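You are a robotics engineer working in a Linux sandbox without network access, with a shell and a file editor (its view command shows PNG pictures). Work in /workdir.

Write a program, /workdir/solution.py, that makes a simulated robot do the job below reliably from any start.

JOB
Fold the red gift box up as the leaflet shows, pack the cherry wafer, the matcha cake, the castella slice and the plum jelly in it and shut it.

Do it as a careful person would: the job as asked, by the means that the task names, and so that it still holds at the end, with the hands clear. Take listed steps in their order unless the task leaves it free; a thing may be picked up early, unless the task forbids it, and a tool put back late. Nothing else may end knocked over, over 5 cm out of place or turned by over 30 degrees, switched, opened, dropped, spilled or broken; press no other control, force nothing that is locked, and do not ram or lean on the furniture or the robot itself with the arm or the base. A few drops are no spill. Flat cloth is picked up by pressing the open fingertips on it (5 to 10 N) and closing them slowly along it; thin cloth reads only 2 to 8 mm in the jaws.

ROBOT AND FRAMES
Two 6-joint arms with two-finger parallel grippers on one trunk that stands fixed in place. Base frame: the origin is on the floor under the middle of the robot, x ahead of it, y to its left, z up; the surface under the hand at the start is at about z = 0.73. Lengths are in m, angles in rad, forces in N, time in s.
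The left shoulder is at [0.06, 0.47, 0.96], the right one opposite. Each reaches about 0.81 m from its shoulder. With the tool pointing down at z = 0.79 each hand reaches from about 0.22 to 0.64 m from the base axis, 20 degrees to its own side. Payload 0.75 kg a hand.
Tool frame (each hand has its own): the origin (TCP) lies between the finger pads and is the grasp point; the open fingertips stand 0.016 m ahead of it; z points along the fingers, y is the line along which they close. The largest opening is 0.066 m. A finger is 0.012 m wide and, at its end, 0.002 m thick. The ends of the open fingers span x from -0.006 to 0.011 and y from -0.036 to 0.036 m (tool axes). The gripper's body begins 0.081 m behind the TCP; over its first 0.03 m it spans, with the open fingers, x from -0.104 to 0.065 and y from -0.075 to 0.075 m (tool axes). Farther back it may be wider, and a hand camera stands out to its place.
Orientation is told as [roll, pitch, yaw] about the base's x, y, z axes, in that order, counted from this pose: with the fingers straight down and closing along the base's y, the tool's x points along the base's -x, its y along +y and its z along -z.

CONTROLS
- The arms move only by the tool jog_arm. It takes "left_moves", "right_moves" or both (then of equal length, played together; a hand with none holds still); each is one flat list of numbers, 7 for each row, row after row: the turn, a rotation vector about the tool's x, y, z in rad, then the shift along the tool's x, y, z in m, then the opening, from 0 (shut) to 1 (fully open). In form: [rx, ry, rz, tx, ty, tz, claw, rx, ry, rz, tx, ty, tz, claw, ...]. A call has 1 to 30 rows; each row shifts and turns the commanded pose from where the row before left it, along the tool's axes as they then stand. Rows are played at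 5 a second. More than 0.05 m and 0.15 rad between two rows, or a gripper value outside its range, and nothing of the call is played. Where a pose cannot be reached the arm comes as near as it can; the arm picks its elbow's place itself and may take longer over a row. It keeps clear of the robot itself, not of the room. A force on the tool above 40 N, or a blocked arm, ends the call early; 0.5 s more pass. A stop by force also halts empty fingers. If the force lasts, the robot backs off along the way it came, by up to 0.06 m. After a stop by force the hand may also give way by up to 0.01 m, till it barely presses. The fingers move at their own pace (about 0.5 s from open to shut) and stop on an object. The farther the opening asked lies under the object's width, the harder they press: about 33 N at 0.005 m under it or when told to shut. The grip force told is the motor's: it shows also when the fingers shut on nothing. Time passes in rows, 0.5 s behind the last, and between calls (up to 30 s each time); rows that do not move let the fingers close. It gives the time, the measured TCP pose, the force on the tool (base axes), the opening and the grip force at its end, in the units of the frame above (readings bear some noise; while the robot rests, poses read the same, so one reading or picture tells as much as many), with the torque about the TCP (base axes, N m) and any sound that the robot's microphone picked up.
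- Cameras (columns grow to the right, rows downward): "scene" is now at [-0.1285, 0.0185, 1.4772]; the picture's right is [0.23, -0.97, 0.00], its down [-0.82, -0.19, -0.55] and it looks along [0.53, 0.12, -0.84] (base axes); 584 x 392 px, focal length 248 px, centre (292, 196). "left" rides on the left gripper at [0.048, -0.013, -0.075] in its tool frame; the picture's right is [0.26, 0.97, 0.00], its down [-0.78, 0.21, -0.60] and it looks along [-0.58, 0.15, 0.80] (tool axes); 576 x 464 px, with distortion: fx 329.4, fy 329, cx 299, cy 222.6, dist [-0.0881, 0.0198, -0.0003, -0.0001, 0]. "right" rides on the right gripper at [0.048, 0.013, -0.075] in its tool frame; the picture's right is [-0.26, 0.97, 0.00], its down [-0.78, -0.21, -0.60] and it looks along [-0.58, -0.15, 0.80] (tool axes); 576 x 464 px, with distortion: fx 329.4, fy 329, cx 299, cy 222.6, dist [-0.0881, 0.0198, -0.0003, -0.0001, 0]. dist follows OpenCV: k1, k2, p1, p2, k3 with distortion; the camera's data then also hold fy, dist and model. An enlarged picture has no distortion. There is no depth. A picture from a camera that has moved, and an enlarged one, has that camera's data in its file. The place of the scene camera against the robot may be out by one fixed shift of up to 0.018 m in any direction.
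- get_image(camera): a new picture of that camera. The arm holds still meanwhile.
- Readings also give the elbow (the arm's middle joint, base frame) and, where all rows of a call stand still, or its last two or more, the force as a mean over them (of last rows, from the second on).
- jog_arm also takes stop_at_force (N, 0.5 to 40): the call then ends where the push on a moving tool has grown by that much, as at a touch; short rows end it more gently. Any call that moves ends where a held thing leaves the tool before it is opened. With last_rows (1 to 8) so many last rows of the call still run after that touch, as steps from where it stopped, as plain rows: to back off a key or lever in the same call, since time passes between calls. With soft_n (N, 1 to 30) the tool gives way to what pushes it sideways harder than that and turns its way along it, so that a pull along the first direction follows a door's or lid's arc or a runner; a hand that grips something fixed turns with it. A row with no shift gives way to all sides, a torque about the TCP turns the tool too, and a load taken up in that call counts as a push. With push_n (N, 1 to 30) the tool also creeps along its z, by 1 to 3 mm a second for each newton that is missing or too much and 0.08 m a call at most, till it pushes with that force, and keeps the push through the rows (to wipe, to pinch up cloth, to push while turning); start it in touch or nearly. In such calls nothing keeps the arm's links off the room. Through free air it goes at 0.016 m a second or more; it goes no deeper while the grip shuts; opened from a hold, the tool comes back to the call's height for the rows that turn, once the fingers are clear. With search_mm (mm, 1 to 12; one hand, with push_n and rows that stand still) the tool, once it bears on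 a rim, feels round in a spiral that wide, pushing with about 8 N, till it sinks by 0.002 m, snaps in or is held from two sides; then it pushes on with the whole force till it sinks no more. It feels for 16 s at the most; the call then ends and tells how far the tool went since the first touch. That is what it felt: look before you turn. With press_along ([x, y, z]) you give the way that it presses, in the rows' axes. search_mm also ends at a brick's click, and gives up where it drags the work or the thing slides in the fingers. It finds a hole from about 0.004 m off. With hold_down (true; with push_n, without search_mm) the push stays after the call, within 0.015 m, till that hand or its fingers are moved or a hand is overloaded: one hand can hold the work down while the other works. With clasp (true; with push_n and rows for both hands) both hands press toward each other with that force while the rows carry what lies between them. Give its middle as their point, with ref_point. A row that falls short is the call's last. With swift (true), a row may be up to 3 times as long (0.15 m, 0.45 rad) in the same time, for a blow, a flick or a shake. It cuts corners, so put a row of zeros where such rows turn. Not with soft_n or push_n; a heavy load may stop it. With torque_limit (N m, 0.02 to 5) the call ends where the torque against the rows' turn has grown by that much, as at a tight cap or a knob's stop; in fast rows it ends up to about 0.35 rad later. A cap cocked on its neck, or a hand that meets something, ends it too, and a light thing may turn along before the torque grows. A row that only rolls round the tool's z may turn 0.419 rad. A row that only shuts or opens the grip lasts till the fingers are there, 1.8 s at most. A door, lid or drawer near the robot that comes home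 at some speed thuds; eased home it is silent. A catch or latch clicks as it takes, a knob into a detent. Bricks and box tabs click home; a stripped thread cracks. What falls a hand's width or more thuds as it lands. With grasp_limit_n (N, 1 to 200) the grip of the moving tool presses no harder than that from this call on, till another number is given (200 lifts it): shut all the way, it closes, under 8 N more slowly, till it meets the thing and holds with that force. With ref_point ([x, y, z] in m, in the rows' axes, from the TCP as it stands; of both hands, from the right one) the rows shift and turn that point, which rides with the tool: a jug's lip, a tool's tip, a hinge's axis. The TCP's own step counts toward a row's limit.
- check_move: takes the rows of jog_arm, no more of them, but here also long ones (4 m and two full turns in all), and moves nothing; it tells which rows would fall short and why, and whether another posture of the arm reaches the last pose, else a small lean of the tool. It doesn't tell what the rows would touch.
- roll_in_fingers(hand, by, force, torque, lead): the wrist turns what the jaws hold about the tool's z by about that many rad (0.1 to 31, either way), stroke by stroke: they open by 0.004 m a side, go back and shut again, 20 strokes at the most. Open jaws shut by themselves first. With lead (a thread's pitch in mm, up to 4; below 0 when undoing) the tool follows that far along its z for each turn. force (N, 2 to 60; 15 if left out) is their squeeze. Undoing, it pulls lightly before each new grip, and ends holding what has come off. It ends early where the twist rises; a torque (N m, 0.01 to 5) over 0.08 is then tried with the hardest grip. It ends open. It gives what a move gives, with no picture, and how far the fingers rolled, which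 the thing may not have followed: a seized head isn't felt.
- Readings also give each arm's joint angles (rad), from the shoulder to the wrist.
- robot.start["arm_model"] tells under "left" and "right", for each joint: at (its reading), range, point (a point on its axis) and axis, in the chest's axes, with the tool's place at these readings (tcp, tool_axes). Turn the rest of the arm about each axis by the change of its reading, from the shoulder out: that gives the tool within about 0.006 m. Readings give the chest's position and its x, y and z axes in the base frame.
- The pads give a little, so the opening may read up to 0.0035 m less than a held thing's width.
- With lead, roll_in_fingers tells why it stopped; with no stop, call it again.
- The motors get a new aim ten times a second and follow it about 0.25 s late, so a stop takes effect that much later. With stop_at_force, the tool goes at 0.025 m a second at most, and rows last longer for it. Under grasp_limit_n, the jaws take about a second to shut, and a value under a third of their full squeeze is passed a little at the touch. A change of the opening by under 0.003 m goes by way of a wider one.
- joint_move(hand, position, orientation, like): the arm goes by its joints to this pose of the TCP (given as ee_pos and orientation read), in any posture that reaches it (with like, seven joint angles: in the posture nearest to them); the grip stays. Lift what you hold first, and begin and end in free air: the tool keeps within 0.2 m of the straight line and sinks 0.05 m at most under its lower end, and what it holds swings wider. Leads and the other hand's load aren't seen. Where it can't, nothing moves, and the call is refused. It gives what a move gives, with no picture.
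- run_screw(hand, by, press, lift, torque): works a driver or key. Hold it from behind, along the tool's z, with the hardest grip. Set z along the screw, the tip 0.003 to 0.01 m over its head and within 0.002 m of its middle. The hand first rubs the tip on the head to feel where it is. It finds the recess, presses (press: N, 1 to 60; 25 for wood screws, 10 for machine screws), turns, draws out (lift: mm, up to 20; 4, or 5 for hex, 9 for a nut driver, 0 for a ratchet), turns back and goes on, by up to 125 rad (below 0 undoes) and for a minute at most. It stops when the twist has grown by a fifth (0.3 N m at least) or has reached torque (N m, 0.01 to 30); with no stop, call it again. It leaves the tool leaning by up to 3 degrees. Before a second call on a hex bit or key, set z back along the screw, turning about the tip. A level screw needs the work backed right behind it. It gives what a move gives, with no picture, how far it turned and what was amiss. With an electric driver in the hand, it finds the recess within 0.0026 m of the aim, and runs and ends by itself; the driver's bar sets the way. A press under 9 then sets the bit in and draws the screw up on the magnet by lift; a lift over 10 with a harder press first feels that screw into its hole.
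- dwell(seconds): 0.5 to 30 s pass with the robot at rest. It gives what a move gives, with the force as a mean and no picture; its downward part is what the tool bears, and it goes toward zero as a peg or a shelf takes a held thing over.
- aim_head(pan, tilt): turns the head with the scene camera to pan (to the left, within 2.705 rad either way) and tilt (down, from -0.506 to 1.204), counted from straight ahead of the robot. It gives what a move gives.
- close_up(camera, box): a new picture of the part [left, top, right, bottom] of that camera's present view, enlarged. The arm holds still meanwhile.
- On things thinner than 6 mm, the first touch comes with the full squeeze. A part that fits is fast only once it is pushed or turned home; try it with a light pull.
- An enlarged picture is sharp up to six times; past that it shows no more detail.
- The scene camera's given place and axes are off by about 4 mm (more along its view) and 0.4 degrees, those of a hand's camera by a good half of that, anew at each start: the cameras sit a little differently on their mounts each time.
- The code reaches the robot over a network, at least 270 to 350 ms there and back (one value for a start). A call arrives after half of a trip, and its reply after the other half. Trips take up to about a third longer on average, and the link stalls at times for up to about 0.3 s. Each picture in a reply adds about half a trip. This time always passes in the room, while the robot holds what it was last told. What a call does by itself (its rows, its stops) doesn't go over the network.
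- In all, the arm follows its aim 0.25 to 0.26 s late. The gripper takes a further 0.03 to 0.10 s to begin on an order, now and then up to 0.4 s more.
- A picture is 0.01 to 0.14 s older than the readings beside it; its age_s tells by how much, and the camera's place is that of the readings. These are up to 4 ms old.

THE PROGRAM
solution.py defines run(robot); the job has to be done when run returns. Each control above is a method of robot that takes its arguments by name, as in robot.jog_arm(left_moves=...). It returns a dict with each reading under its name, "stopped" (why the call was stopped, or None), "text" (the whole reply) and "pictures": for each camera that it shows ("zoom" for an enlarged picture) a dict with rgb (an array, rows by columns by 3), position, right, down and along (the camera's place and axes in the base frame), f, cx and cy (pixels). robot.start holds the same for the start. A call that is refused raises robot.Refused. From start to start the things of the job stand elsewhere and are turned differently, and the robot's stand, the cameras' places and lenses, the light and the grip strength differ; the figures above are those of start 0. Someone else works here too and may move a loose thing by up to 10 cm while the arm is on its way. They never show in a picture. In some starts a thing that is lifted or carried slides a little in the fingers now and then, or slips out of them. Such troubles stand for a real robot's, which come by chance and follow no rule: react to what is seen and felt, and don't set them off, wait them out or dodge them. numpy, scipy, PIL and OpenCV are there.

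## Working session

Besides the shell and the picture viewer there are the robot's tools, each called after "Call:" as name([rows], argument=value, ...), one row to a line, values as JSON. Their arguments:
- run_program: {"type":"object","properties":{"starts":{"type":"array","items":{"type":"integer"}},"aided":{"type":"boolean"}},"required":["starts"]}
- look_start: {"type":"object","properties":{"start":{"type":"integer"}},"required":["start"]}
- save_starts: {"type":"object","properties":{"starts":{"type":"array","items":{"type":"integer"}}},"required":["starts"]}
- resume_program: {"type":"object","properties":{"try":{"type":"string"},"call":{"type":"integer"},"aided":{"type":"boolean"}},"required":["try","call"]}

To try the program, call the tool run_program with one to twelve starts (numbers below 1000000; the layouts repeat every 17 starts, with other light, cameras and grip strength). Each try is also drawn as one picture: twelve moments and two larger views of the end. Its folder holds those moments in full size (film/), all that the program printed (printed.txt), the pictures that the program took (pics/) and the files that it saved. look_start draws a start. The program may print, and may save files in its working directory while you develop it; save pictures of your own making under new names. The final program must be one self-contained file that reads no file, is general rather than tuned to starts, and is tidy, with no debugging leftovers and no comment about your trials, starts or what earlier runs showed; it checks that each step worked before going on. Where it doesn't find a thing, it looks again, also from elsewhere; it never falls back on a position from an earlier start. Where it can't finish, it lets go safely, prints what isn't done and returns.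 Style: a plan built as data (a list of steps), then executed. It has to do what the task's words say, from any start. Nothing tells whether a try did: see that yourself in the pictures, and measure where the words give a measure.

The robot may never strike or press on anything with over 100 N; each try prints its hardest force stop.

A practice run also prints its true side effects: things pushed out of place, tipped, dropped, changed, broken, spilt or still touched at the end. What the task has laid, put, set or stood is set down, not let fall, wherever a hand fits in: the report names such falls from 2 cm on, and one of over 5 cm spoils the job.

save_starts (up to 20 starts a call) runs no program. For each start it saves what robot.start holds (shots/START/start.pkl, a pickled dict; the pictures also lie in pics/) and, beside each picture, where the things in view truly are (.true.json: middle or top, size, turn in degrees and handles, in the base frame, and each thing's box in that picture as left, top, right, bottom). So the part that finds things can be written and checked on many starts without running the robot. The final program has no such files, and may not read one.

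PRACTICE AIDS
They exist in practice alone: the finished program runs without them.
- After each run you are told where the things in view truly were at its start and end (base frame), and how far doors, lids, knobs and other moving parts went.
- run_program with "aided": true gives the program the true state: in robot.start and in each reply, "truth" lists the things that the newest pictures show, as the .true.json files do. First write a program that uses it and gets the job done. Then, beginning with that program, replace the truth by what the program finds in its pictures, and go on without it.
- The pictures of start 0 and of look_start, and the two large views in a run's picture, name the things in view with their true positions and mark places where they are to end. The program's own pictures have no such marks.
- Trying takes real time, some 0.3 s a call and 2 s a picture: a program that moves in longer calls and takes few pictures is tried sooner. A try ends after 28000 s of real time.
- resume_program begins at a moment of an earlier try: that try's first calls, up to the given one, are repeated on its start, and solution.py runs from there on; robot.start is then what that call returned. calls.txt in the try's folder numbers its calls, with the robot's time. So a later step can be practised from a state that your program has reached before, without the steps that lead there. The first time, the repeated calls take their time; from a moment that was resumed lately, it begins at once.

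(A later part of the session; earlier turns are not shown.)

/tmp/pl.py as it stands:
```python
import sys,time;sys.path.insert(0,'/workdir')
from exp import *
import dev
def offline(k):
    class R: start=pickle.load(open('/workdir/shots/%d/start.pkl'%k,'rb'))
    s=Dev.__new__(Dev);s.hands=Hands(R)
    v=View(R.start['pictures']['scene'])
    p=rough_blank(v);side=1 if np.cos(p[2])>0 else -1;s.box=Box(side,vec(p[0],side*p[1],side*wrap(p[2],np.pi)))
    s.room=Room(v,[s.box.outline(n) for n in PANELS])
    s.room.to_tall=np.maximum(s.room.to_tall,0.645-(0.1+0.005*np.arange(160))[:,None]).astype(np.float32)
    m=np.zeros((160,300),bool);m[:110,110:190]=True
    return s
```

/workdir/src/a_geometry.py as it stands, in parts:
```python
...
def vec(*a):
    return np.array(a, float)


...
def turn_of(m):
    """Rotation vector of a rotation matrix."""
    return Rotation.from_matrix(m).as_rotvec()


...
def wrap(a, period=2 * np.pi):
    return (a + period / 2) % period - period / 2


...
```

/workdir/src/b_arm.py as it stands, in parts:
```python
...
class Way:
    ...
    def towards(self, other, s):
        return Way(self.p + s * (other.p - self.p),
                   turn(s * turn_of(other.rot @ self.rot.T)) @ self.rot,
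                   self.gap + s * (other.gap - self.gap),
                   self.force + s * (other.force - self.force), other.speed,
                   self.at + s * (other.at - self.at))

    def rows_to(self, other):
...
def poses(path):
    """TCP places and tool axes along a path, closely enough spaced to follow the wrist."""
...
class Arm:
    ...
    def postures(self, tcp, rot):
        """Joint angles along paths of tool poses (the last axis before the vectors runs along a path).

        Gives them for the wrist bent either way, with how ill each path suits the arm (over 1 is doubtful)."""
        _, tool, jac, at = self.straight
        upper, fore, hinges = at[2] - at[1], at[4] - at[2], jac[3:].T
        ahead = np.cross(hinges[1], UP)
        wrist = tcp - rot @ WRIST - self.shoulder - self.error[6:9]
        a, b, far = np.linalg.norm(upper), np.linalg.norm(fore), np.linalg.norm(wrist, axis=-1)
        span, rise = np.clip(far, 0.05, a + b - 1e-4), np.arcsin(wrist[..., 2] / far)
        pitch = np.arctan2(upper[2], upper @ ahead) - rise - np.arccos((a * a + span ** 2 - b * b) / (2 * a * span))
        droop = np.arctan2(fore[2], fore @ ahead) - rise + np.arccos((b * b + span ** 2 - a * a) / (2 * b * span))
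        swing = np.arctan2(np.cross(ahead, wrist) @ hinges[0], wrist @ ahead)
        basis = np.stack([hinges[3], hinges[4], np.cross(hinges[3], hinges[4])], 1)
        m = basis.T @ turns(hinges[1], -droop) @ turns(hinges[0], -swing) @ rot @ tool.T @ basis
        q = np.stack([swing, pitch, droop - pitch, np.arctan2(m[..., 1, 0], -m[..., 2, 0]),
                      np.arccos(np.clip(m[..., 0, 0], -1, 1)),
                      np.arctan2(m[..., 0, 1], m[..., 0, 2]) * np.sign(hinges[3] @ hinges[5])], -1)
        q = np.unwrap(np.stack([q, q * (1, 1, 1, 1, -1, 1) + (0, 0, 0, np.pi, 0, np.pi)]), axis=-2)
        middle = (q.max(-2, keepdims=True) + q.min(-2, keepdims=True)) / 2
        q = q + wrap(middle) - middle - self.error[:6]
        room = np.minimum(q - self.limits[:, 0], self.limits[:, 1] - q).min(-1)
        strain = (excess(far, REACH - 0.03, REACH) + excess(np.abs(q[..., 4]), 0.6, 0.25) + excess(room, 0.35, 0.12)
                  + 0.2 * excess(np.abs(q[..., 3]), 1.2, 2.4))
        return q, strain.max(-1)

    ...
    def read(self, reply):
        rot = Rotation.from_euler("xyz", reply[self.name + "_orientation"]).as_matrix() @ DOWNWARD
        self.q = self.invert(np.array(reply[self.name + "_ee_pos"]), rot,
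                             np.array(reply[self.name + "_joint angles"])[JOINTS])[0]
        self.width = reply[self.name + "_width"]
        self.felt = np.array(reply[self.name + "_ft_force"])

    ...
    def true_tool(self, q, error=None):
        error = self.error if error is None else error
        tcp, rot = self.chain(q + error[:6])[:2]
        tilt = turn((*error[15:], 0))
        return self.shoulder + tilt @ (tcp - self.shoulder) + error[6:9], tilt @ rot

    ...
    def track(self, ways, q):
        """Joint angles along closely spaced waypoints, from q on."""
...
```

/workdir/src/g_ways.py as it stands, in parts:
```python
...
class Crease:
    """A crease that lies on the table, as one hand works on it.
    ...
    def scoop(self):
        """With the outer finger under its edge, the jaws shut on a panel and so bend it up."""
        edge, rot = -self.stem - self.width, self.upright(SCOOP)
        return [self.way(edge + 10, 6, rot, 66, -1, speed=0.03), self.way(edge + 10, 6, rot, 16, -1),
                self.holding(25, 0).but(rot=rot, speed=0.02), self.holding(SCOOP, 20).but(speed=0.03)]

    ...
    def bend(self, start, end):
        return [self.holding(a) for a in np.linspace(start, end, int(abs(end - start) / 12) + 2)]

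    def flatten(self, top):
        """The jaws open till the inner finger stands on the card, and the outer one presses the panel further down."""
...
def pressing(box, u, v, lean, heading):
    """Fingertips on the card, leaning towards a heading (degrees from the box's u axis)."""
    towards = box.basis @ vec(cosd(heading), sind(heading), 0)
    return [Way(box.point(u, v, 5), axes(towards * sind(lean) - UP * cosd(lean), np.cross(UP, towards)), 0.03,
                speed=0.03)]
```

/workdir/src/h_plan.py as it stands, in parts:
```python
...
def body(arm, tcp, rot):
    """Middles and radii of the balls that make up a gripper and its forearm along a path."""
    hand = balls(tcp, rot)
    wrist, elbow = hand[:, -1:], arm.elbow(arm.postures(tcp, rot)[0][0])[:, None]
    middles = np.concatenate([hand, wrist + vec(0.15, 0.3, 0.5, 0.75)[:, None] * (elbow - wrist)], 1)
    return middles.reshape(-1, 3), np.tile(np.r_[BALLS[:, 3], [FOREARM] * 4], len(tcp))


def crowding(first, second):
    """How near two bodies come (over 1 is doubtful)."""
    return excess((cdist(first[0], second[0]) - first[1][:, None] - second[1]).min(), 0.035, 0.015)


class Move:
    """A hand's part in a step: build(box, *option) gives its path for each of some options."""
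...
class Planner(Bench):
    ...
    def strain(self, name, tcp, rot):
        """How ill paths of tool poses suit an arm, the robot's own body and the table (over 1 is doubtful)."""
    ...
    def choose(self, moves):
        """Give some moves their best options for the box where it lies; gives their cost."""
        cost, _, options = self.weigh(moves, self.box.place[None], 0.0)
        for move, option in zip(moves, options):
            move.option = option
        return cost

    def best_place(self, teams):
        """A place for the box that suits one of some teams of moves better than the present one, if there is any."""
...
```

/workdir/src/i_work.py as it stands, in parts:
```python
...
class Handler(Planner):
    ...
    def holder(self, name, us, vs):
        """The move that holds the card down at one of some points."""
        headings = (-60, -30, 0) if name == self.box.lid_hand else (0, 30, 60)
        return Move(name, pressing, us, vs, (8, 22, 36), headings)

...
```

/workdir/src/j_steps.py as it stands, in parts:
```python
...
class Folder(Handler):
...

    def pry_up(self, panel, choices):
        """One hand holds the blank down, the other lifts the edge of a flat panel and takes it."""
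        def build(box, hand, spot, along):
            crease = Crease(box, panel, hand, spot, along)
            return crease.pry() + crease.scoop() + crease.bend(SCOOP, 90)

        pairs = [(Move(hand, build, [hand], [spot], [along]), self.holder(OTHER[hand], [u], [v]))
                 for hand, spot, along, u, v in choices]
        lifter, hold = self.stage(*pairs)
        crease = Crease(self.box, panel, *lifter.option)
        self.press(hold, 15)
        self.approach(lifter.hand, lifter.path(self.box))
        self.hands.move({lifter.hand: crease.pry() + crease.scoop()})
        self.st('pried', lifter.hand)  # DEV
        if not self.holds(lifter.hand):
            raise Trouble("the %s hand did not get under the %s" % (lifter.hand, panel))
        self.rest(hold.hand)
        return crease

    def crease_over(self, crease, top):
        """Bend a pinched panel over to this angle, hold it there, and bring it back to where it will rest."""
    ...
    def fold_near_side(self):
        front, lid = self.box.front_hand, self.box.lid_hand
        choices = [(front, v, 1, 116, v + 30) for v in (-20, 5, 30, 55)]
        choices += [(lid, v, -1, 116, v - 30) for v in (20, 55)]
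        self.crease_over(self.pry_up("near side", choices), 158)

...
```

```bash
cd /workdir; cat src/c_vision.py src/d_calibrate.py dev.py; ls pics runs | head -80; ls shots/6 shots/6/pics
```

```text
from b_arm import *  # DEV
# ----------------------------------------------------------------- cameras

class View:
    """A picture with its camera."""

    def __init__(self, picture):
        self.rgb = np.asarray(picture["rgb"])
        self.place = np.array(picture["position"], float)
        self.rot = Rotation.from_matrix(np.stack([picture[k] for k in ("right", "down", "along")], 1)).as_matrix()
        self.focal = vec(picture["f"], picture.get("fy", picture["f"]))
        self.centre = vec(picture["cx"], picture["cy"])
        self.dist = np.array(picture.get("dist", np.zeros(5)), float)
        self.told = (self.place, self.rot)
        self.size = vec(self.rgb.shape[1], self.rgb.shape[0])
        self.hidden = np.zeros(self.rgb.shape[:2], bool)
        rgb = cv2.GaussianBlur(self.rgb.astype(np.float32), (0, 0), 0.7)
        self.red = rgb[..., 0] - rgb[..., 1:].max(2)
        self.smooth = rgb

    def project(self, points, pose=None):
        place, rot = pose or (self.place, self.rot)
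        local = (np.asarray(points) - place) @ rot
        flat = local[..., :2] / np.maximum(local[..., 2:], 1e-3)
        r2 = np.minimum((flat ** 2).sum(-1, keepdims=True), 3.0)
        return self.centre + self.focal * flat * (1 + self.dist[0] * r2 + self.dist[1] * r2 ** 2)

    def rays(self, pixels):
        bent = (np.asarray(pixels, float) - self.centre) / self.focal
        flat = bent
        for _ in range(8):
            r2 = (flat ** 2).sum(-1, keepdims=True)
            flat = bent / (1 + self.dist[0] * r2 + self.dist[1] * r2 ** 2)
        return np.concatenate([flat, np.ones_like(flat[..., :1])], -1) @ self.rot.T

    def on_level(self, pixels, z):
        rays = self.rays(pixels)
        return self.place + rays * (z - self.place[2]) / rays[..., 2:]

    def sample(self, image, pixels, outside=np.nan):
        return map_coordinates(image, [pixels[..., 1] - 0.5, pixels[..., 0] - 0.5], order=1, cval=outside)

    def shows(self, pixels):
        inside = ((pixels > 2) & (pixels < self.size - 2)).all(-1)
        at = np.clip(pixels, 0, self.size - 1).astype(int)
        return inside & ~self.hidden[at[..., 1], at[..., 0]]

    def card(self):
        """Mask of what has the card's red."""
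        r, g, b = np.moveaxis(self.smooth, 2, 0)
        return (self.red > 0.27 * r) & (r > 45) & (g - b < 0.3 * (r - b))


def nudged(pose, change):
    return pose[0] + change[:3], turn(change[3:]) @ pose[1]


def find_edges(view, pixels, normals, reach):
    """Along each outward normal, where red ends: the pixel, and whether there is such an edge."""
    steps = np.arange(-reach - 2, reach + 2.1, 0.5)
    profile = view.sample(view.red, pixels[:, None] + steps[:, None] * normals[:, None])
    drop, steps = np.nan_to_num(profile[:, :-4] - profile[:, 4:]), steps[2:-2]
    best, each = np.argmax(drop * (1 - 0.3 * np.abs(steps) / reach), 1), np.arange(len(pixels))
    near = np.clip(best[:, None] + np.arange(-3, 4), 0, len(steps) - 1)
    weight = np.maximum(drop[each[:, None], near], 0) ** 2 + 1e-9
    found = pixels + normals * ((weight * steps[near]).sum(1) / weight.sum(1))[:, None]
    return found, (drop[each, best] > 22) & view.shows(found)


# --------------------------------------------------------------- the blank

# Half of the flat blank's outline and one of its slots, in mm: u across, v from the floor's middle to the lid.
OUTLINE = np.array([
    (70.8, 323.3), (82.4, 283.7), (87.9, 283.8), (88, 276.7), (127.3, 261.1), (127.3, 180.3), (118.7, 163.3),
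    (108.6, 148.7), (99.6, 140.4), (93.4, 137.4), (87.9, 136.7), (87.9, 130.8), (91.7, 130.8), (91.7, 81),
    (95.1, 79), (95.1, 134.1), (127.9, 134.1), (138, 113.9), (138, 79), (139.9, 79), (139.9, -79), (138, -79),
    (138, -118.5), (128.1, -138.6), (95.2, -138.6), (95.2, -79), (92.5, -81), (93.4, -130), (89.3, -130),
    (86.3, -183.2), (68, -183.2), (66, -186.3), (34, -186.3), (32, -183.2)]) * MM
SLOT = np.array([(32.1, -72.9), (68.9, -72.9), (68.9, -77.5), (32.1, -77.5)]) * MM
BLANK = np.vstack([OUTLINE, OUTLINE[::-1] * (-1, 1)])


def along_edges(rings, pitch=5 * MM):
    """Points along closed polygons, with the outward normal at each."""
    points, normals = [], []
    for ring in rings:
        for a, b in zip(ring, np.roll(ring, -1, 0)):
            n = int(np.linalg.norm(b - a) / pitch + 0.1)
            d = unit(b - a)
            points += [a + (b - a) * (k + 0.5) / n for k in range(n)]
            normals += [(-d[1], d[0])] * n
    return np.array(points), np.array(normals)


RIM, RIM_OUT = along_edges([BLANK, SLOT[::-1], SLOT * (-1, 1)])


def laid(place, flat, z=TABLE + CARD):
    """Points of the flat blank lying at place = (x, y, yaw)."""
    c, s = np.cos(place[2]), np.sin(place[2])
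    return np.stack([place[0] + c * flat[..., 0] - s * flat[..., 1],
                     place[1] + s * flat[..., 0] + c * flat[..., 1], z + 0 * flat[..., 0]], -1)


def match_blank(view, pose, place, reach):
    """Match the blank's rim to edges in the picture: the rim points, their pixels, normals, and the count in view."""
    pixels = view.project(laid(place, RIM), pose)
    tangent = view.project(laid(place, RIM + RIM_OUT[:, ::-1] * (MM, -MM)), pose) - pixels
    outward = view.project(laid(place, RIM + RIM_OUT * MM), pose) - pixels
    normals = tangent[:, ::-1] * (-1, 1) / (np.linalg.norm(tangent, axis=1, keepdims=True) + 1e-9)
    normals *= np.sign((normals * outward).sum(1, keepdims=True))
    found, good = find_edges(view, pixels, normals, reach)
    rays = laid(place, RIM) - pose[0]
    ahead = rays @ pose[1][:, 2] > 0.6 * np.linalg.norm(rays, axis=1)
    good &= ahead
    return RIM[good], found[good], normals[good], (view.shows(pixels) & ahead).sum()


def fit_blank(view, model, x, spread, reaches):
    """Fit x, for which model(x) gives the camera's pose and the blank's place, to the blank's rim.

    Gives x, its information matrix, the number of rim points that agree, and their share of those in view."""
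    first = np.array(x, float)
    for reach in reaches:
        rim, found, normals, seen = match_blank(view, *model(x), reach)
        if len(rim) < 12:
            return first, np.zeros((len(first),) * 2), 0, 0.0

        def gaps(x):
            pose, place = model(x)
            return ((view.project(laid(place, rim), pose) - found) * normals).sum(1)

        for _ in range(3):
            weight = 1 / np.hypot(max(0.4, reach / 5), gaps(x))
            x, info = solve(lambda x: np.r_[weight * gaps(x), (x - first) / spread], x, 1e-5, 1)
    agree = (np.abs(gaps(x)) < 1.0).sum()
    return x, info, agree, agree / max(seen, 1)


def rough_blank(view):
    """Place of the flat blank, from the overlap of its shape with the red on the table."""
    cell = 4 * MM
    xs, ys = np.arange(0.05, 0.95, cell), np.arange(-0.65, 0.65, cell)
    grid = np.stack([*np.meshgrid(xs, ys), np.full((len(ys), len(xs)), TABLE + CARD)], -1)
    red = view.sample(view.card().astype(np.float32), view.project(grid), 0.0)
    half, best = 85, (0.0, None)
    red = cv2.copyMakeBorder(red, half, half, half, half, cv2.BORDER_CONSTANT)
    for yaw in np.radians(np.arange(0, 360, 3)):
        shape = np.zeros((2 * half + 1,) * 2, np.float32)
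        cv2.fillPoly(shape, [np.round(laid((0, 0, yaw), BLANK)[:, :2] / cell + half).astype(np.int32)], 1.0)
        shape = (2 * shape - cv2.dilate(shape, np.ones((9, 9)))) / shape.sum()
        _, score, _, at = cv2.minMaxLoc(cv2.matchTemplate(red, shape, cv2.TM_CCORR))
        if score > best[0]:
            best = (score, vec(xs[at[0]], ys[at[1]], yaw))
    return best[1] if best[0] > 0.6 else None


# --------------------------------------------------------------- the table

class Room:
    """What is free on the table, from a scene picture and the outlines of the card that lies there."""

    CELL = 5 * MM
    CORNER = vec(0.1, -0.75)
    LOW = 0.03                      # height of the trays with the sweets on them

    def __init__(self, view, outlines):
        xs, ys = (low + self.CELL * np.arange(n) for low, n in zip(self.CORNER, (160, 300)))
        x, y = np.meshgrid(xs, ys, indexing="ij")
        pixels = view.project(np.stack([x, y, np.full(x.shape, TABLE)], -1))
        rgb = np.stack([view.sample(view.smooth[..., k], pixels, 0.0) for k in range(3)], -1)
        card = np.zeros(x.shape, np.uint8)
        for outline in outlines:
            seen = view.on_level(view.project(outline), TABLE)[:, :2]
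            cv2.fillPoly(card, [np.round((seen - self.CORNER) / self.CELL).astype(np.int32)[:, ::-1]], 1)
        card = cv2.dilate(card, np.ones((5, 5))) > 0
        around = (cv2.dilate(card.astype(np.uint8), np.ones((15, 15))) > 0) & ~card
        light = rgb.sum(-1)
        hue = (rgb[..., 1] - rgb[..., ::2].mean(-1)) / (light + 1)
        bare = np.abs(hue / np.median(hue[around]) - 1) < 0.5
        bare &= (light > 0.5 * np.median(light[around])) & (light < 1.35 * np.median(light[around]))
        rows = (bare | card)[:, np.abs(ys) < 0.25].mean(1) > 0.6
        self.front = xs[np.argmax(rows & np.roll(rows, -8))]
        things = cv2.morphologyEx((~bare & ~card & (x > self.front + 0.01)).astype(np.uint8), cv2.MORPH_OPEN,
                                  np.ones((3, 3)))
        self.to_any, self.to_tall = (self.CELL * cv2.distanceTransform(1 - mask, cv2.DIST_L2, 5)
                                     for mask in (things, things * (x > 0.62)))

    def gap(self, points, radius=0.0):
        """How far balls at these points stay from the things on the table."""
        cells = np.clip((points[..., :2] - self.CORNER) / self.CELL + 0.5, 0, np.subtract(self.to_any.shape, 1))
        at = tuple(np.moveaxis(cells.astype(int), -1, 0))
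        over = np.maximum(points[..., 2] - TABLE - self.LOW, 0)
        return np.minimum(np.hypot(self.to_any[at], over), self.to_tall[at]) - radius
from c_vision import *  # DEV
# ------------------------------------------------------------- calibration

# Outline of an open finger's end as the hand's camera sees it (tool axes, mm, the +y finger).
FINGER_EDGES = np.array([[(12.4, 42.6, -4), (8.5, 35.2, 16)],
                         [(8.5, 33.0, 16), (-1.2, 33.0, 16)],
                         [(-1.2, 33.0, 16), (-10.9, 36.0, -4)]]) * MM
ERROR_SPREAD = np.r_[[0.012] * 3, [0.04] * 3, [0.008] * 3, [0.002] * 3, [0.003] * 3, [0.006] * 2]
# Views of the blank for calibration: lean away from the shoulder, lean sideways, roll (degrees), aim in x and y.
LOOKS = [(0, 0, 0, 0.0, 0.06), (0, -15, 65, -0.02, 0.10), (15, 30, 60, 0.02, 0.03), (20, 35, -30, 0.04, 0.06),
         (-10, 10, -80, -0.02, 0.12), (5, -30, -100, -0.04, 0.10), (15, -35, -20, -0.04, 0.02)]


def finger_mask(view, arm):
    """Where the open fingers hide a hand camera's picture."""
    hull = np.array([(10, 32, 18), (-4, 32, 18), (-26, 38, -60), (10, 37, 18), (30, 60, -48), (-26, 60, -60)]) * MM
    tcp, rot = arm.chain(arm.q)[:2]
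    mask = np.zeros(view.rgb.shape[:2], np.uint8)
    for s in (1, -1):
        pixels = view.project(tcp + hull * (1, s, 1) @ rot.T, view.told)
        cv2.fillConvexPoly(mask, cv2.convexHull(np.clip(pixels, -3000, 3000).astype(np.int32)), 1)
    return cv2.dilate(mask, np.ones((17, 17))) > 0


def hand_camera(arm, q, told, error=None):
    """True pose of a hand's camera, from the pose told with its picture."""
    error = arm.error if error is None else error
    tcp, rot = arm.chain(q)[:2]
    true_tcp, true_rot = arm.true_tool(q, error)
    return (true_tcp + true_rot @ (rot.T @ (told[0] - tcp) + error[9:12]),
            true_rot @ turn(error[12:15]) @ rot.T @ told[1])


def finger_residual(arm, shots):
    """A function of the arm's errors: how far the fingers' ends lie from where the pictures show them."""
    q, view = shots[0]["q"], shots[0]["view"]
    bright = np.percentile([s["view"].smooth.max(2) for s in shots], 75, axis=0)
    along = np.linspace(0.2, 0.8, 5)[:, None]
    ends = np.array([edge * (1, s, 1) for s in (1, -1) for edge in FINGER_EDGES])
    points = np.concatenate([a + along * (b - a) for a, b in ends])
    heading = np.repeat([unit(b - a) for a, b in ends], len(along), 0)

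    def pixels(error, points=points):
        tcp, rot = arm.true_tool(q, error)
        return view.project(tcp + points @ rot.T, hand_camera(arm, q, view.told, error))

    first = pixels(np.zeros(17))
    normals = (pixels(np.zeros(17), points + MM * heading) - first)[:, ::-1] * (-1, 1)
    normals /= np.linalg.norm(normals, axis=1, keepdims=True)
    normals *= np.repeat((1, -1), len(points) // 2)[:, None]
    steps = np.arange(-20, 20.1, 0.5)
    profile = view.sample(bright, first[:, None] + steps[:, None] * normals[:, None], 0.0)
    rise = profile[:, 4:] - profile[:, :-4]
    good = rise.max(1) > 25
    found = first + normals * steps[2:-2][rise.argmax(1)][:, None]
    return lambda error: ((pixels(error) - found) * normals).sum(1) * good / 3.0


def pose_residual(shot, pose, place):
    """How badly a camera's pose and the blank's place agree with what a picture showed, in spreads."""
    spin = turn(UP * (shot["place"][2] - place[2]))
    position = spin @ (pose[0] - vec(place[0], place[1], 0)) + vec(*shot["place"][:2], 0)
    return shot["weight"] @ np.r_[position - shot["pose"][0], turn_of(spin @ pose[1] @ shot["pose"][1].T)]


def measure_pose(view, pose, place, search):
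    """Pose of a camera against the blank, with its weight; None if the picture doesn't tell."""
    tries = [np.zeros(6)]
    if search:
        tries += [np.r_[0, 0, 0, pose[1] @ vec(a, b, 0)] for a, b in 0.07 * vec((1, 0), (-1, 0), (0, 1), (0, -1))]
    best = None
    for x in tries:
        fit = fit_blank(view, lambda x: (nudged(pose, x), place), x, np.repeat((0.03, 0.12), 3),
                        (40, 28, 18, 10, 5, 3, 3) if search else (14, 8, 4, 3))
        if best is None or fit[2] > best[2]:
            best = fit
        if best[3] > 0.85:
            break
    x, info, agree, share = best
    if agree < 50 or share < 0.6:
        return None
    doubt = 2.0 * np.linalg.inv(info) + np.diag(np.repeat((0.4 * MM, 0.001), 3) ** 2)
    return dict(view=view, pose=nudged(pose, x), place=place, share=share,
                weight=np.linalg.cholesky(np.linalg.inv(doubt)).T)


def leaning(arm, p, out, sideways=0.0, roll=0.0):
    """Tool axes at p: leaning away from the shoulder and towards the robot's front, then rolled (degrees)."""
    away = unit((p - arm.shoulder) * (1, 1, 0))
    across = np.cross(UP, away)
    z = unit(away * np.tan(np.radians(out)) + arm.side * across * np.tan(np.radians(sideways)) - UP)
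    return axes(z, across) @ turn(UP * np.radians(-arm.side * roll))
import json,numpy as np,cv2
from PIL import Image
def load(path):
    c=json.load(open(path.replace('.png','.json')))
    c={k:(np.array(v) if isinstance(v,list) else v) for k,v in c.items()}
    c['rgb']=np.array(Image.open(path).convert('RGB'))
    return c
def proj(c,X):
    d=np.asarray(X)-c['position']
    z=d@c['along'];x=d@c['right']/z;y=d@c['down']/z
    if 'dist' in c:
        k1,k2,p1,p2,k3=c['dist'];r2=x*x+y*y;s=1+k1*r2+k2*r2*r2+k3*r2**3
        x,y=x*s+2*p1*x*y+p2*(r2+2*x*x),y*s+p1*(r2+2*y*y)+2*p2*x*y
    return np.stack([c['cx']+c['f']*x,c['cy']+c.get('fy',c['f'])*y],-1)
def rect(c,o,yaw,ur,vr,z,s=3):
    v=np.arange(vr[1],vr[0],-1/s)/1000;u=np.arange(ur[1],ur[0],-1/s)/1000
    V,U=np.meshgrid(v,u)
    X=np.stack([o[0]+U*np.cos(yaw)-V*np.sin(yaw),o[1]+U*np.sin(yaw)+V*np.cos(yaw),0*U+z],-1)
    p=(proj(c,X)-0.5).astype(np.float32)
    return cv2.remap(c['rgb'],p[...,0],p[...,1],cv2.INTER_CUBIC)
def sheet(paths,out,cols=3,scale=1.0):
    ims=[Image.open(p).convert('RGB') if isinstance(p,str) else Image.fromarray(p) for p in paths]
    ims=[i.resize((int(i.width*scale),int(i.height*scale)),Image.LANCZOS) for i in ims]
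    w=max(i.width for i in ims);h=max(i.height for i in ims)
    cols=min(cols,len(ims))
    W=Image.new('RGB',(w*cols,h*((len(ims)+cols-1)//cols)))
    for j,i in enumerate(ims): W.paste(i,((j%cols)*w,(j//cols)*h))
    W.save(out)
if __name__=='__main__':
    import sys
    sheet(sys.argv[3:],'/workdir/pics/s.png',int(sys.argv[1]),float(sys.argv[2]))
pics:
all0.png
all1.png
leaf.png
rect.png
s.png

runs:
002_start6
003_start6
004_start10
004_start6
005_start10
005_start6
005_start7
006_start6
007_start6
008_start6
009_start6
010_start6
011_start6
012_start6
013_start6
014_start6
015_start6
016_start6
017_start6
018_start6
019_start6
020_start6
021_start6
022_start6
023_start6
024_start6
025_start6
026_start6
027_start6
028_start6
029_start6
030_start6
031_start6
032_start6
033_start6
034_start6
035_start6
036_start6
037_start6
038_start6
039_start6
040_start6
041_start6
042_start6
shots/6:
pics
start.pkl

shots/6/pics:
000_left.json
000_left.png
000_left.true.json
000_right.json
000_right.png
000_right.true.json
000_scene.json
000_scene.png
000_scene.true.json
```

View /workdir/start0/pics/000_scene.png

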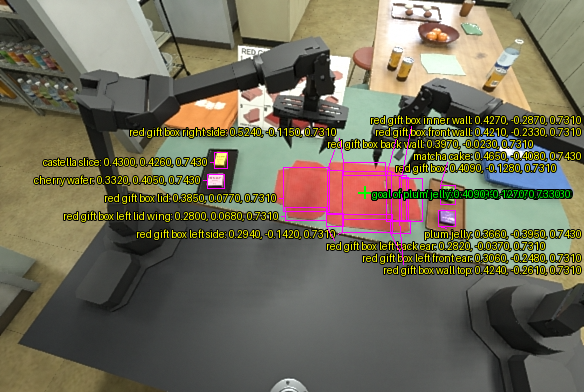

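View /workdir/pics/leaf.png

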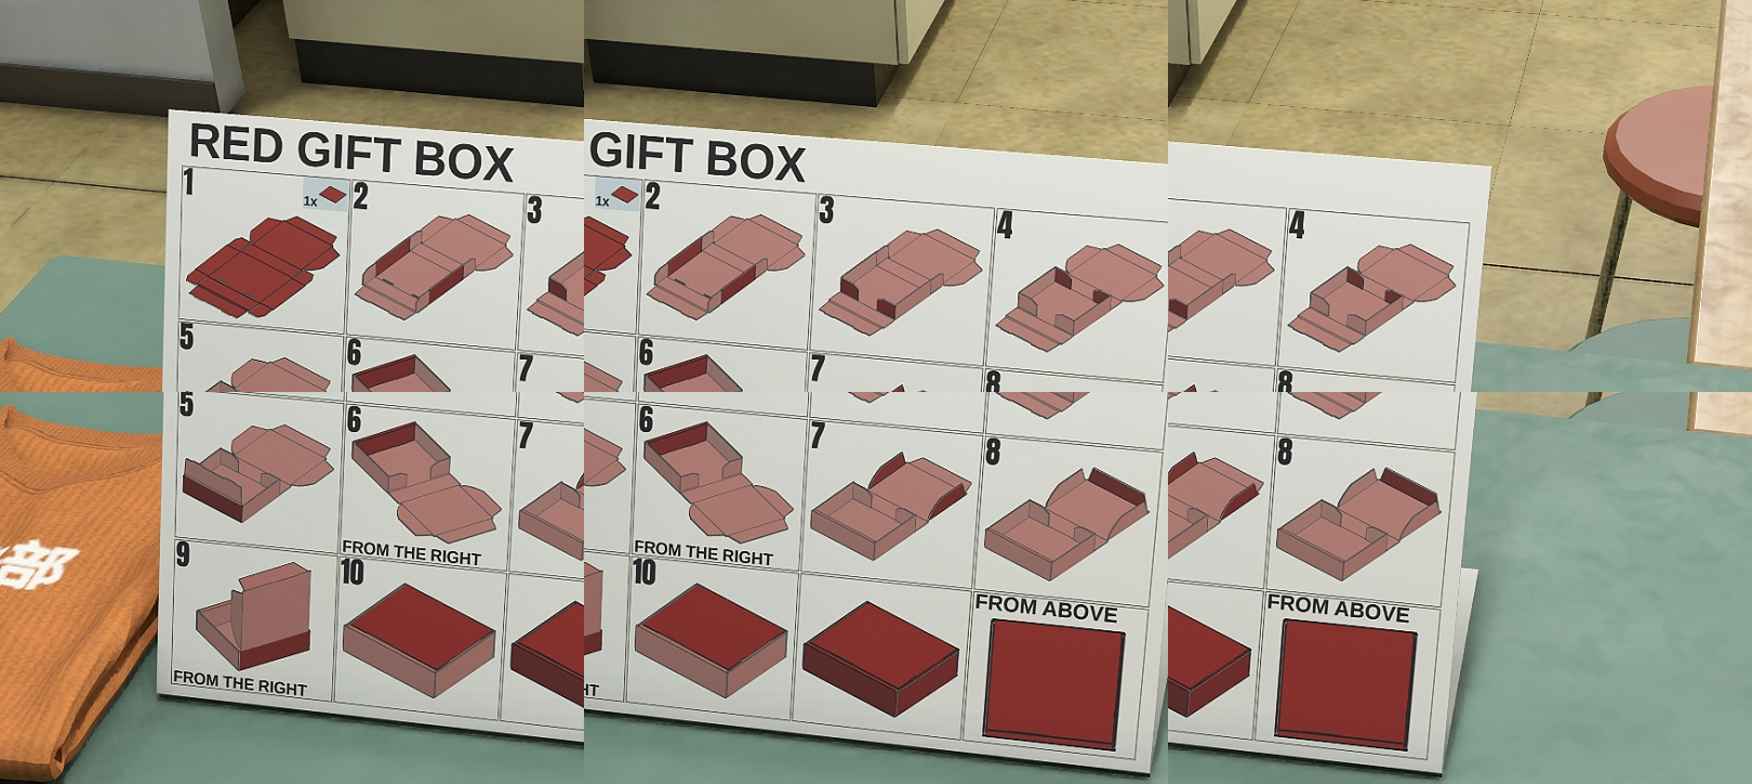

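```bash
cd /workdir; cat > /tmp/t1.py <<'E'
import sys;sys.path.insert(0,'/tmp')
from pl import *
s=offline(6)
s.box=s.box.at(vec(0.459,-0.015,np.radians(5.6)))
c=Crease(s.box,'near side','right',30,1)
path=c.pry()+c.scoop()+c.bend(SCOOP,128)+c.flatten(158)
a=s.hands['right']
tcp,rot=poses(path)
q,st=a.postures(tcp,rot)
print(st)
print(np.round(np.c_[q[0],q[1][:,3:]],2))
print(a.limits)
print(np.round(np.linalg.norm(tcp-rot@WRIST-a.shoulder,axis=1),3))
E
python3 /tmp/t1.py
```

```text
[276.6645  61.6957]
[[ 1.1   0.85  1.16 -6.49  1.12  6.05 -3.35 -1.12  2.9 ]
 [ 1.1   0.9   1.16 -6.5   1.06  6.06 -3.36 -1.06  2.92]
 [ 1.1   0.92  1.16 -6.5   1.05  6.06 -3.36 -1.05  2.92]
 [ 1.09  0.93  1.14 -6.5   1.06  6.05 -3.36 -1.06  2.91]
 [ 1.09  0.93  1.14 -6.5   1.06  6.05 -3.36 -1.06  2.91]
 [ 1.09  0.91  1.14 -6.5   1.08  6.05 -3.36 -1.08  2.9 ]
 [ 1.06  0.79  1.39 -6.47  0.77  6.06 -3.32 -0.77  2.92]
 [ 1.04  0.71  1.59 -6.41  0.46  6.03 -3.27 -0.46  2.89]
 [ 1.01  0.67  1.75 -6.16  0.17  5.8  -3.02 -0.17  2.66]
 [ 1.01  0.66  1.79 -5.74  0.06  5.18 -2.6  -0.06  2.03]
 [ 1.    0.66  1.83 -3.95  0.08  3.18 -0.81 -0.08  0.04]
 [ 1.06  0.66  1.88 -2.66  0.19  1.86  0.49 -0.19 -1.28]
 [ 1.13  0.67  1.92 -2.43  0.37  1.61  0.71 -0.37 -1.54]
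 [ 1.11  0.7   1.88 -2.44  0.37  1.61  0.7  -0.37 -1.53]
 [ 1.15  0.73  1.91 -2.46  0.42  1.67  0.68 -0.42 -1.47]
 [ 1.14  0.72  1.9  -2.46  0.41  1.66  0.68 -0.41 -1.48]
 [ 1.13  0.7   1.89 -2.45  0.38  1.63  0.7  -0.38 -1.52]
 [ 1.13  0.7   1.89 -2.45  0.38  1.63  0.7  -0.38 -1.52]
 [ 1.05  0.67  1.82 -2.37  0.1   1.59  0.77 -0.1  -1.55]
 [ 0.98  0.67  1.72  0.59  0.18 -1.33  3.73 -0.18 -4.48]
 [ 0.91  0.72  1.58  0.64  0.45 -1.32  3.78 -0.45 -4.46]
 [ 0.85  0.79  1.41  0.66  0.72 -1.27  3.8  -0.72 -4.41]
 [ 0.79  0.91  1.21  0.69  0.98 -1.19  3.83 -0.98 -4.33]
 [ 0.75  1.06  0.96  0.73  1.24 -1.09  3.87 -1.24 -4.23]
 [ 0.71  1.27  0.6   0.8   1.52 -0.93  3.94 -1.52 -4.07]
 [ 0.71  1.27  0.6   0.8   1.52 -0.93  3.94 -1.52 -4.07]
 [ 0.7   1.32  0.51  0.76  1.5  -0.93  3.9  -1.5  -4.08]
 [ 0.7   1.32  0.51  0.76  1.5  -0.93  3.9  -1.5  -4.08]
 [ 0.7   1.32  0.51  0.76  1.49 -0.94  3.9  -1.49 -4.08]
 [ 0.71  1.29  0.56  0.74  1.46 -0.96  3.89 -1.46 -4.11]
 [ 0.71  1.24  0.66  0.72  1.38 -1.01  3.87 -1.38 -4.15]
 [ 0.73  1.16  0.8   0.7   1.26 -1.08  3.84 -1.26 -4.22]]
[[-3.0543  3.0543]
 [-1.8151  1.2217]
 [ 0.0349  3.1067]
 [-3.0543  3.0543]
 [-1.8326  2.1991]
 [-3.0543  3.0543]]
[0.537 0.536 0.536 0.54  0.54  0.54  0.502 0.465 0.432 0.423 0.415 0.403 0.395 0.403 0.397 0.399 0.4   0.4   0.416 0.439 0.466 0.497 0.53  0.562 0.594 0.594 0.598 0.598 0.598 0.596 0.59  0.578]
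```

```bash
cd /workdir; python3 - <<'E'
import re
p='src/b_arm.py';t=open(p).read()
old="""        q = np.unwrap(np.stack([q, q * (1, 1, 1, 1, -1, 1) + (0, 0, 0, np.pi, 0, np.pi)]), axis=-2)
"""
new="""        crossed = np.abs(wrap(np.diff(q[..., 3], prepend=q[..., :1, 3]))) > np.pi / 2     # the wrist passes straight
        flipped = (np.cumsum(crossed, -1) % 2 == 1)[..., None]
        other = q * (1, 1, 1, 1, -1, 1) + (0, 0, 0, np.pi, 0, np.pi)
        q = np.unwrap(np.stack([np.where(flipped, other, q), np.where(flipped, q, other)]), axis=-2)
"""
assert old in t
t=t.replace(old,new)
open(p,'w').write(t)
E
cat > /tmp/t2.py <<'E'
import sys;sys.path.insert(0,'/tmp')
from pl import *
s=offline(6)
a=s.hands['right']
for spot in (0,30,55):
  print('spot',spot)
  for yaw in (-15,-5,5,15):
    out=''
    for x,y in product((0.42,0.46),(-0.1,-0.06,-0.02,0.02)):
        b=s.box.at(vec(x,y,np.radians(yaw)))
        c=Crease(b,'near side','right',spot,1)
        path=c.pry()+c.scoop()+c.bend(SCOOP,128)+c.flatten(158)
        tcp,rot=poses(path)
        q,st=a.postures(tcp,rot)
        k=st.argmin()
        fine=[]
        for w0,w1 in zip(path,path[1:]):
            n=w0.rows_to(w1);fine+=[w0.towards(w1,(i+1)/n) for i in range(n)]
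        try:
            Q=np.array([qq for _,qq in a.track(fine,q[k,0])])
            sk=max(np.linalg.norm(turn_of(a.true_tool(qq)[1]@w.rot.T)) for w,qq in zip(fine,Q))
            r='%.2f %.1f'%(sk,np.abs(Q[:,3]).max())
        except Trouble: r='  X     '
        out+=' |%5.1f %s'%(st.min(),r)
    print(yaw,out)
E
python3 /tmp/t2.py
```

```text
spot 0
-15  |  2.0 0.03 2.9 |  1.6 0.14 2.3 |  1.1 0.01 1.6 |  2.0 0.00 1.5 |  2.1 0.04 2.3 |  1.6 0.08 1.9 |  1.1 0.01 1.7 |  4.6 0.02 1.5
-5  |  2.0 0.08 2.9 |  2.6 0.04 2.6 |  2.1 0.08 2.5 |  1.5 0.03 1.8 |  2.6 0.05 1.0 |  3.3 0.11 2.4 |  5.2 0.14 2.8 |  3.5 0.03 1.9
5  |  1.9 0.02 2.4 |  2.6 0.06 2.4 |  2.5 0.03 0.8 |  2.6 0.03 1.0 |  1.9   X      |  9.6 0.27 3.0 |  9.1 0.28 3.0 |  8.2 0.11 0.9
15  | 11.1 0.24 3.0 | 10.3 0.25 3.0 |  9.7 0.26 3.0 |  9.2 0.28 3.0 | 10.4 0.23 3.0 |  9.8 0.25 3.0 |  9.3 0.26 3.0 | 12.6   X     
spot 30
-15  |  2.0 0.09 2.9 |  1.2 0.02 1.7 |  1.3 0.00 1.5 |  8.7   X      |  1.8 0.13 2.4 |  1.2 0.01 1.7 |  3.4 0.00 1.5 | 11.1   X     
-5  |  2.7 0.05 2.7 |  2.3 0.06 2.4 |  1.6 0.05 1.9 |  2.6 0.01 1.7 |  2.7 0.07 0.9 |  5.4 0.14 2.8 |  2.8 0.05 1.9 |  9.9 0.13 1.7
5  |  2.4 0.05 2.4 |  2.7 0.05 0.9 |  2.7 0.02 0.9 |  5.0 0.10 2.6 |  9.8 0.27 3.0 |  2.3 0.07 0.8 |  5.5 0.07 0.8 | 12.0 0.19 1.4
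15  |  1.4   X      |  9.9 0.26 3.0 |  9.4 0.27 3.0 | 10.2 0.28 3.0 | 10.1 0.25 3.0 |  9.5 0.26 3.0 | 10.7 0.27 3.0 | 14.9 0.28 3.0
spot 55
-15  |  1.4 0.04 1.8 |  0.9 0.01 1.6 |  4.9 0.03 1.4 | 12.7   X      |  1.4 0.03 1.8 |  1.9 0.00 1.6 |  9.4   X      | 15.9   X     
-5  |  2.5 0.03 2.4 |  1.9   X      |  1.6 0.02 1.8 |  8.4   X      |  5.5 0.14 2.8 |  2.1 0.15 2.0 |  6.1 0.09 1.8 | 12.6   X     
5  |  2.8 0.12 0.9 |  2.5 0.02 0.8 |  2.9 0.10 1.3 | 10.3 0.14 2.0 |  9.5 0.28 3.0 |  9.0 0.29 3.0 | 10.6 0.14 1.1 | 14.7   X     
15  |  1.7   X      |  9.6 0.27 3.0 |  9.1 0.28 3.0 | 12.0   X      |  9.8 0.25 3.0 |  9.3 0.27 3.0 | 12.0 0.28 3.0 | 17.1   X     
```

```bash
cd /workdir; python3 - <<'E'
p='src/j_steps.py';t=open(p).read()
t=t.replace("return crease.pry() + crease.scoop() + crease.bend(SCOOP, 90)","return crease.pry() + crease.scoop() + crease.bend(SCOOP, PINCH) + crease.flatten(top)")
t=t.replace("def pry_up(self, panel, choices):","def pry_up(self, panel, choices, top):")
t=t.replace("""        choices += [(lid, v, -1, 116, v - 30) for v in (20, 55)]
        self.crease_over(self.pry_up("near side", choices), 158)""","""        self.crease_over(self.pry_up("near side", choices, 158), 158)""")
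t=t.replace("front, lid = self.box.front_hand, self.box.lid_hand\n        choices = [(front, v, 1, 116, v + 30) for v in (-20, 5, 30, 55)]","choices = [(self.box.front_hand, v, 1, 116, v + w) for v in (-5, 25, 50) for w in (0, 25)]")
open(p,'w').write(t)
E
cat > /tmp/t3.py <<'E'
import sys;sys.path.insert(0,'/tmp')
from pl import *
for k in range(17):
    s=offline(k)
    def build(box, hand, spot, along):
        crease = Crease(box, 'near side', hand, spot, along)
        return crease.pry() + crease.scoop() + crease.bend(SCOOP, PINCH) + crease.flatten(158)
    choices = [(s.box.front_hand, v, 1, 116, v + w) for v in (-5, 25, 50) for w in (0, 25)]
    pairs = [(Move(hand, build, [hand], [spot], [along]), s.holder(OTHER[hand], [u], [v])) for hand, spot, along, u, v in choices]
    t=time.time();print(k,np.round(s.box.place*(1,1,57.3),2),end='');p=s.best_place(pairs)
    if p is not None: s.box=s.box.at(p)
    team=min(pairs,key=s.choose);print('     ',round(s.choose(team),1),[m.option for m in team],round(time.time()-t,1))
E
python3 /tmp/t3.py
```

```text
0 [ 0.41 -0.13  6.  ]  place 13.5 -> 5.5 [ 0.44  0.02 -5.  ]
      5.1 [('right', -5, 1), (116, 20, 36, -60)] 1.6
1 [ 0.46 -0.01 12.  ]  place 11.5 -> 5.3 [ 0.44  0.02 -5.  ]
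      5.1 [('right', -5, 1), (116, 20, 36, -60)] 1.7
2 [ 0.45  0.07 12.  ]  place 17.7 -> 5.3 [ 0.44  0.02 -5.  ]
      5.1 [('right', -5, 1), (116, 20, 36, -60)] 1.2
3 [ 0.49 -0.04 12.  ]  place 14.4 -> 5.8 [ 0.44  -0.08  10.001]
      5.7 [('right', 25, 1), (116, 50, 36, -60)] 1.0
4 [ 0.51  0.02 -9.  ]  place 21.8 -> 5.3 [ 0.44  0.02 -5.  ]
      5.2 [('right', -5, 1), (116, 20, 36, -60)] 1.5
5 [0.49 0.03 0.  ]  place 15.6 -> 5.2 [ 0.44  0.02 -5.  ]
      5.1 [('right', -5, 1), (116, 20, 36, -60)] 1.0
6 [ 0.47 -0.01  6.  ]  place 12.2 -> 5.3 [ 0.44  0.02 -5.  ]
      5.1 [('right', -5, 1), (116, 20, 36, -60)] 1.4
7 [ 0.46 -0.14 -3.  ]  place 19.2 -> 6.4 [ 0.44  -0.1   10.001]
      6.3 [('left', 50, 1), (116, 75, 36, -60)] 0.7
8 [ 0.44 -0.14  3.  ]  place 11.8 -> 7.6 [ 0.44  -0.12  10.001]
      6.8 [('left', 50, 1), (116, 75, 36, -60)] 0.5
9 [  0.48   0.02 -21.  ]  place 21.5 -> 5.3 [ 0.44  0.02 -5.  ]
      5.1 [('left', -5, 1), (116, 20, 36, -60)] 1.2
10 [ 0.46 -0.04 -3.  ]  place 8.1 -> 5.4 [ 0.44 -0.   -5.  ]
      5.3 [('right', 25, 1), (116, 50, 36, -60)] 1.4
11 [ 0.46 -0.02  6.  ]  place 11.3 -> 5.5 [ 0.44 -0.04 -5.  ]
      5.4 [('left', 50, 1), (116, 75, 36, -60)] 1.0
12 [ 0.45 -0.01  9.  ]  place 11.4 -> 5.3 [ 0.44  0.02 -5.  ]
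      5.2 [('right', -5, 1), (116, 20, 36, -60)] 0.9
13 [ 0.41 -0.08 33.  ]  place 12.2 -> 5.8 [ 0.44  -0.08  10.001]
      5.6 [('left', 25, 1), (116, 50, 36, -60)] 1.2
14 [  0.47   0.03 -15.  ]  place 14.3 -> 5.5 [ 0.44 -0.04 -5.  ]
      5.4 [('right', 50, 1), (116, 75, 36, -60)] 1.1
15 [ 0.45 -0.09 -3.  ]  place 11.2 -> 5.8 [ 0.44  -0.08  10.001]
      5.7 [('right', 25, 1), (116, 50, 36, -60)] 0.9
16 [ 0.45 -0.03 -3.  ]  place 6.3 -> 5.4 [ 0.44 -0.04 -5.  ]
      5.4 [('right', 50, 1), (116, 75, 36, -60)] 0.9
```

```bash
cd /workdir; cat > /tmp/t3.py <<'E'
import sys;sys.path.insert(0,'/tmp')
from pl import *
s=offline(6)
def build(box, hand, spot, along):
    crease = Crease(box, 'near side', hand, spot, along)
    return crease.pry() + crease.scoop() + crease.bend(SCOOP, PINCH) + crease.flatten(158)
for place in ((0.44,0.02,-5),(0.42,-0.02,-15),(0.42,-0.06,-15),(0.40,-0.06,-20),(0.40,-0.02,-25)):
  b=s.box.at(vec(place[0],place[1],np.radians(place[2])))
  for spot in (-5,25,50):
    P=poses(build(b,'right',spot,1));P1=poses(build(b,'right',spot,1)[:13])
    out='%s %d F %.1f |'%(place,spot,s.strain('right',*P))
    for u,v in ((116,spot+25),(70,spot+25),(70,spot+60),(40,spot+90)):
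        best=None
        for lean,head in product((8,22,36,50),(-90,-60,-30,0)):
            Q=poses(pressing(b,u,v,lean,head))
            c=(s.strain('left',*Q),crowding(body(s.hands['right'],*P),body(s.hands['left'],*Q)),crowding(body(s.hands['right'],*P1),body(s.hands['left'],*Q)))
            if best is None or c[0]+c[2]<best[0]+best[2]: best=(*c,lean,head)
        out+=' %4.1f %4.1f %4.1f (%d,%d)|'%best
    print(out)
E
python3 /tmp/t3.py
```

```text
(0.44, 0.02, -5) -5 F 3.0 |  0.6  1.5  0.0 (36,-60)|  0.3  6.3  0.0 (36,-60)|  0.0  4.9  0.0 (22,-30)|  0.0  2.1  0.0 (22,-60)|
(0.44, 0.02, -5) 25 F 5.1 |  0.3  1.5  0.0 (36,-60)|  0.1  5.2  0.0 (22,-60)|  0.0  3.0  0.0 (22,-60)|  0.0  3.0  0.0 (8,-30)|
(0.44, 0.02, -5) 50 F 11.1 |  0.2  1.5  0.0 (36,-60)|  0.0  5.2  0.0 (22,-60)|  0.0  3.0  0.0 (22,-60)|  0.0 12.7  0.0 (8,-90)|
(0.42, -0.02, -15) -5 F 11.5 |  1.6  5.4  1.0 (36,-30)|  0.4  6.3  0.0 (36,-60)|  0.2  1.3  0.0 (36,-60)|  0.0  0.8  0.0 (22,-30)|
(0.42, -0.02, -15) 25 F 7.8 |  0.8  5.4  0.9 (36,-30)|  0.2  6.3  0.0 (36,-60)|  0.1  1.3  0.0 (36,-60)|  0.0  2.1  0.0 (22,-60)|
(0.42, -0.02, -15) 50 F 8.4 |  1.3  1.5  0.0 (36,-60)|  0.1  6.3  0.0 (36,-60)|  0.0  1.3  0.0 (36,-60)|  0.0  2.1  0.0 (22,-60)|
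(0.42, -0.06, -15) -5 F 12.2 |  6.7  0.3  0.0 (50,-60)|  2.0  6.3  0.0 (36,-60)|  0.7  1.3  0.0 (36,-60)|  0.1  0.0  0.0 (36,-60)|
(0.42, -0.06, -15) 25 F 8.1 |  3.0  5.4  1.3 (36,-30)|  0.9  6.3  0.0 (36,-60)|  0.4  1.3  0.0 (36,-60)|  0.0  0.8  0.0 (22,-30)|
(0.42, -0.06, -15) 50 F 5.5 |  1.6  5.4  1.2 (36,-30)|  0.5  6.3  0.0 (36,-60)|  0.2  1.3  0.0 (36,-60)|  0.0  0.8  0.0 (22,-30)|
(0.4, -0.06, -20) -5 F 21.0 |  6.6  0.3  0.0 (50,-60)|  1.6  6.3  0.0 (36,-60)|  0.7  1.3  0.0 (36,-60)|  0.1  0.0  0.0 (36,-60)|
(0.4, -0.06, -20) 25 F 17.6 |  2.4  5.4  1.7 (36,-30)|  0.8  6.3  0.0 (36,-60)|  0.4  1.3  0.0 (36,-60)|  0.0  0.0  0.0 (36,-60)|
(0.4, -0.06, -20) 50 F 12.4 |  1.4  5.4  1.6 (36,-30)|  0.5  6.3  0.0 (36,-60)|  0.3  1.3  0.0 (36,-60)|  0.0  0.0  0.0 (36,-60)|
(0.4, -0.02, -25) -5 F 20.1 |  1.6  5.4  2.2 (36,-30)|  0.6  6.3  0.0 (36,-60)|  0.4  1.3  0.0 (36,-60)|  0.0  0.0  0.0 (36,-60)|
(0.4, -0.02, -25) 25 F 17.3 |  0.9  5.4  2.1 (36,-30)|  0.4  6.3  0.0 (36,-60)|  0.2  1.3  0.0 (36,-60)|  0.0  0.0  0.0 (36,-60)|
(0.4, -0.02, -25) 50 F 17.9 |  0.7  5.4  2.1 (36,-30)|  0.3  6.3  0.0 (36,-60)|  0.2  1.3  0.0 (36,-60)|  0.0  0.0  0.0 (36,-60)|
```

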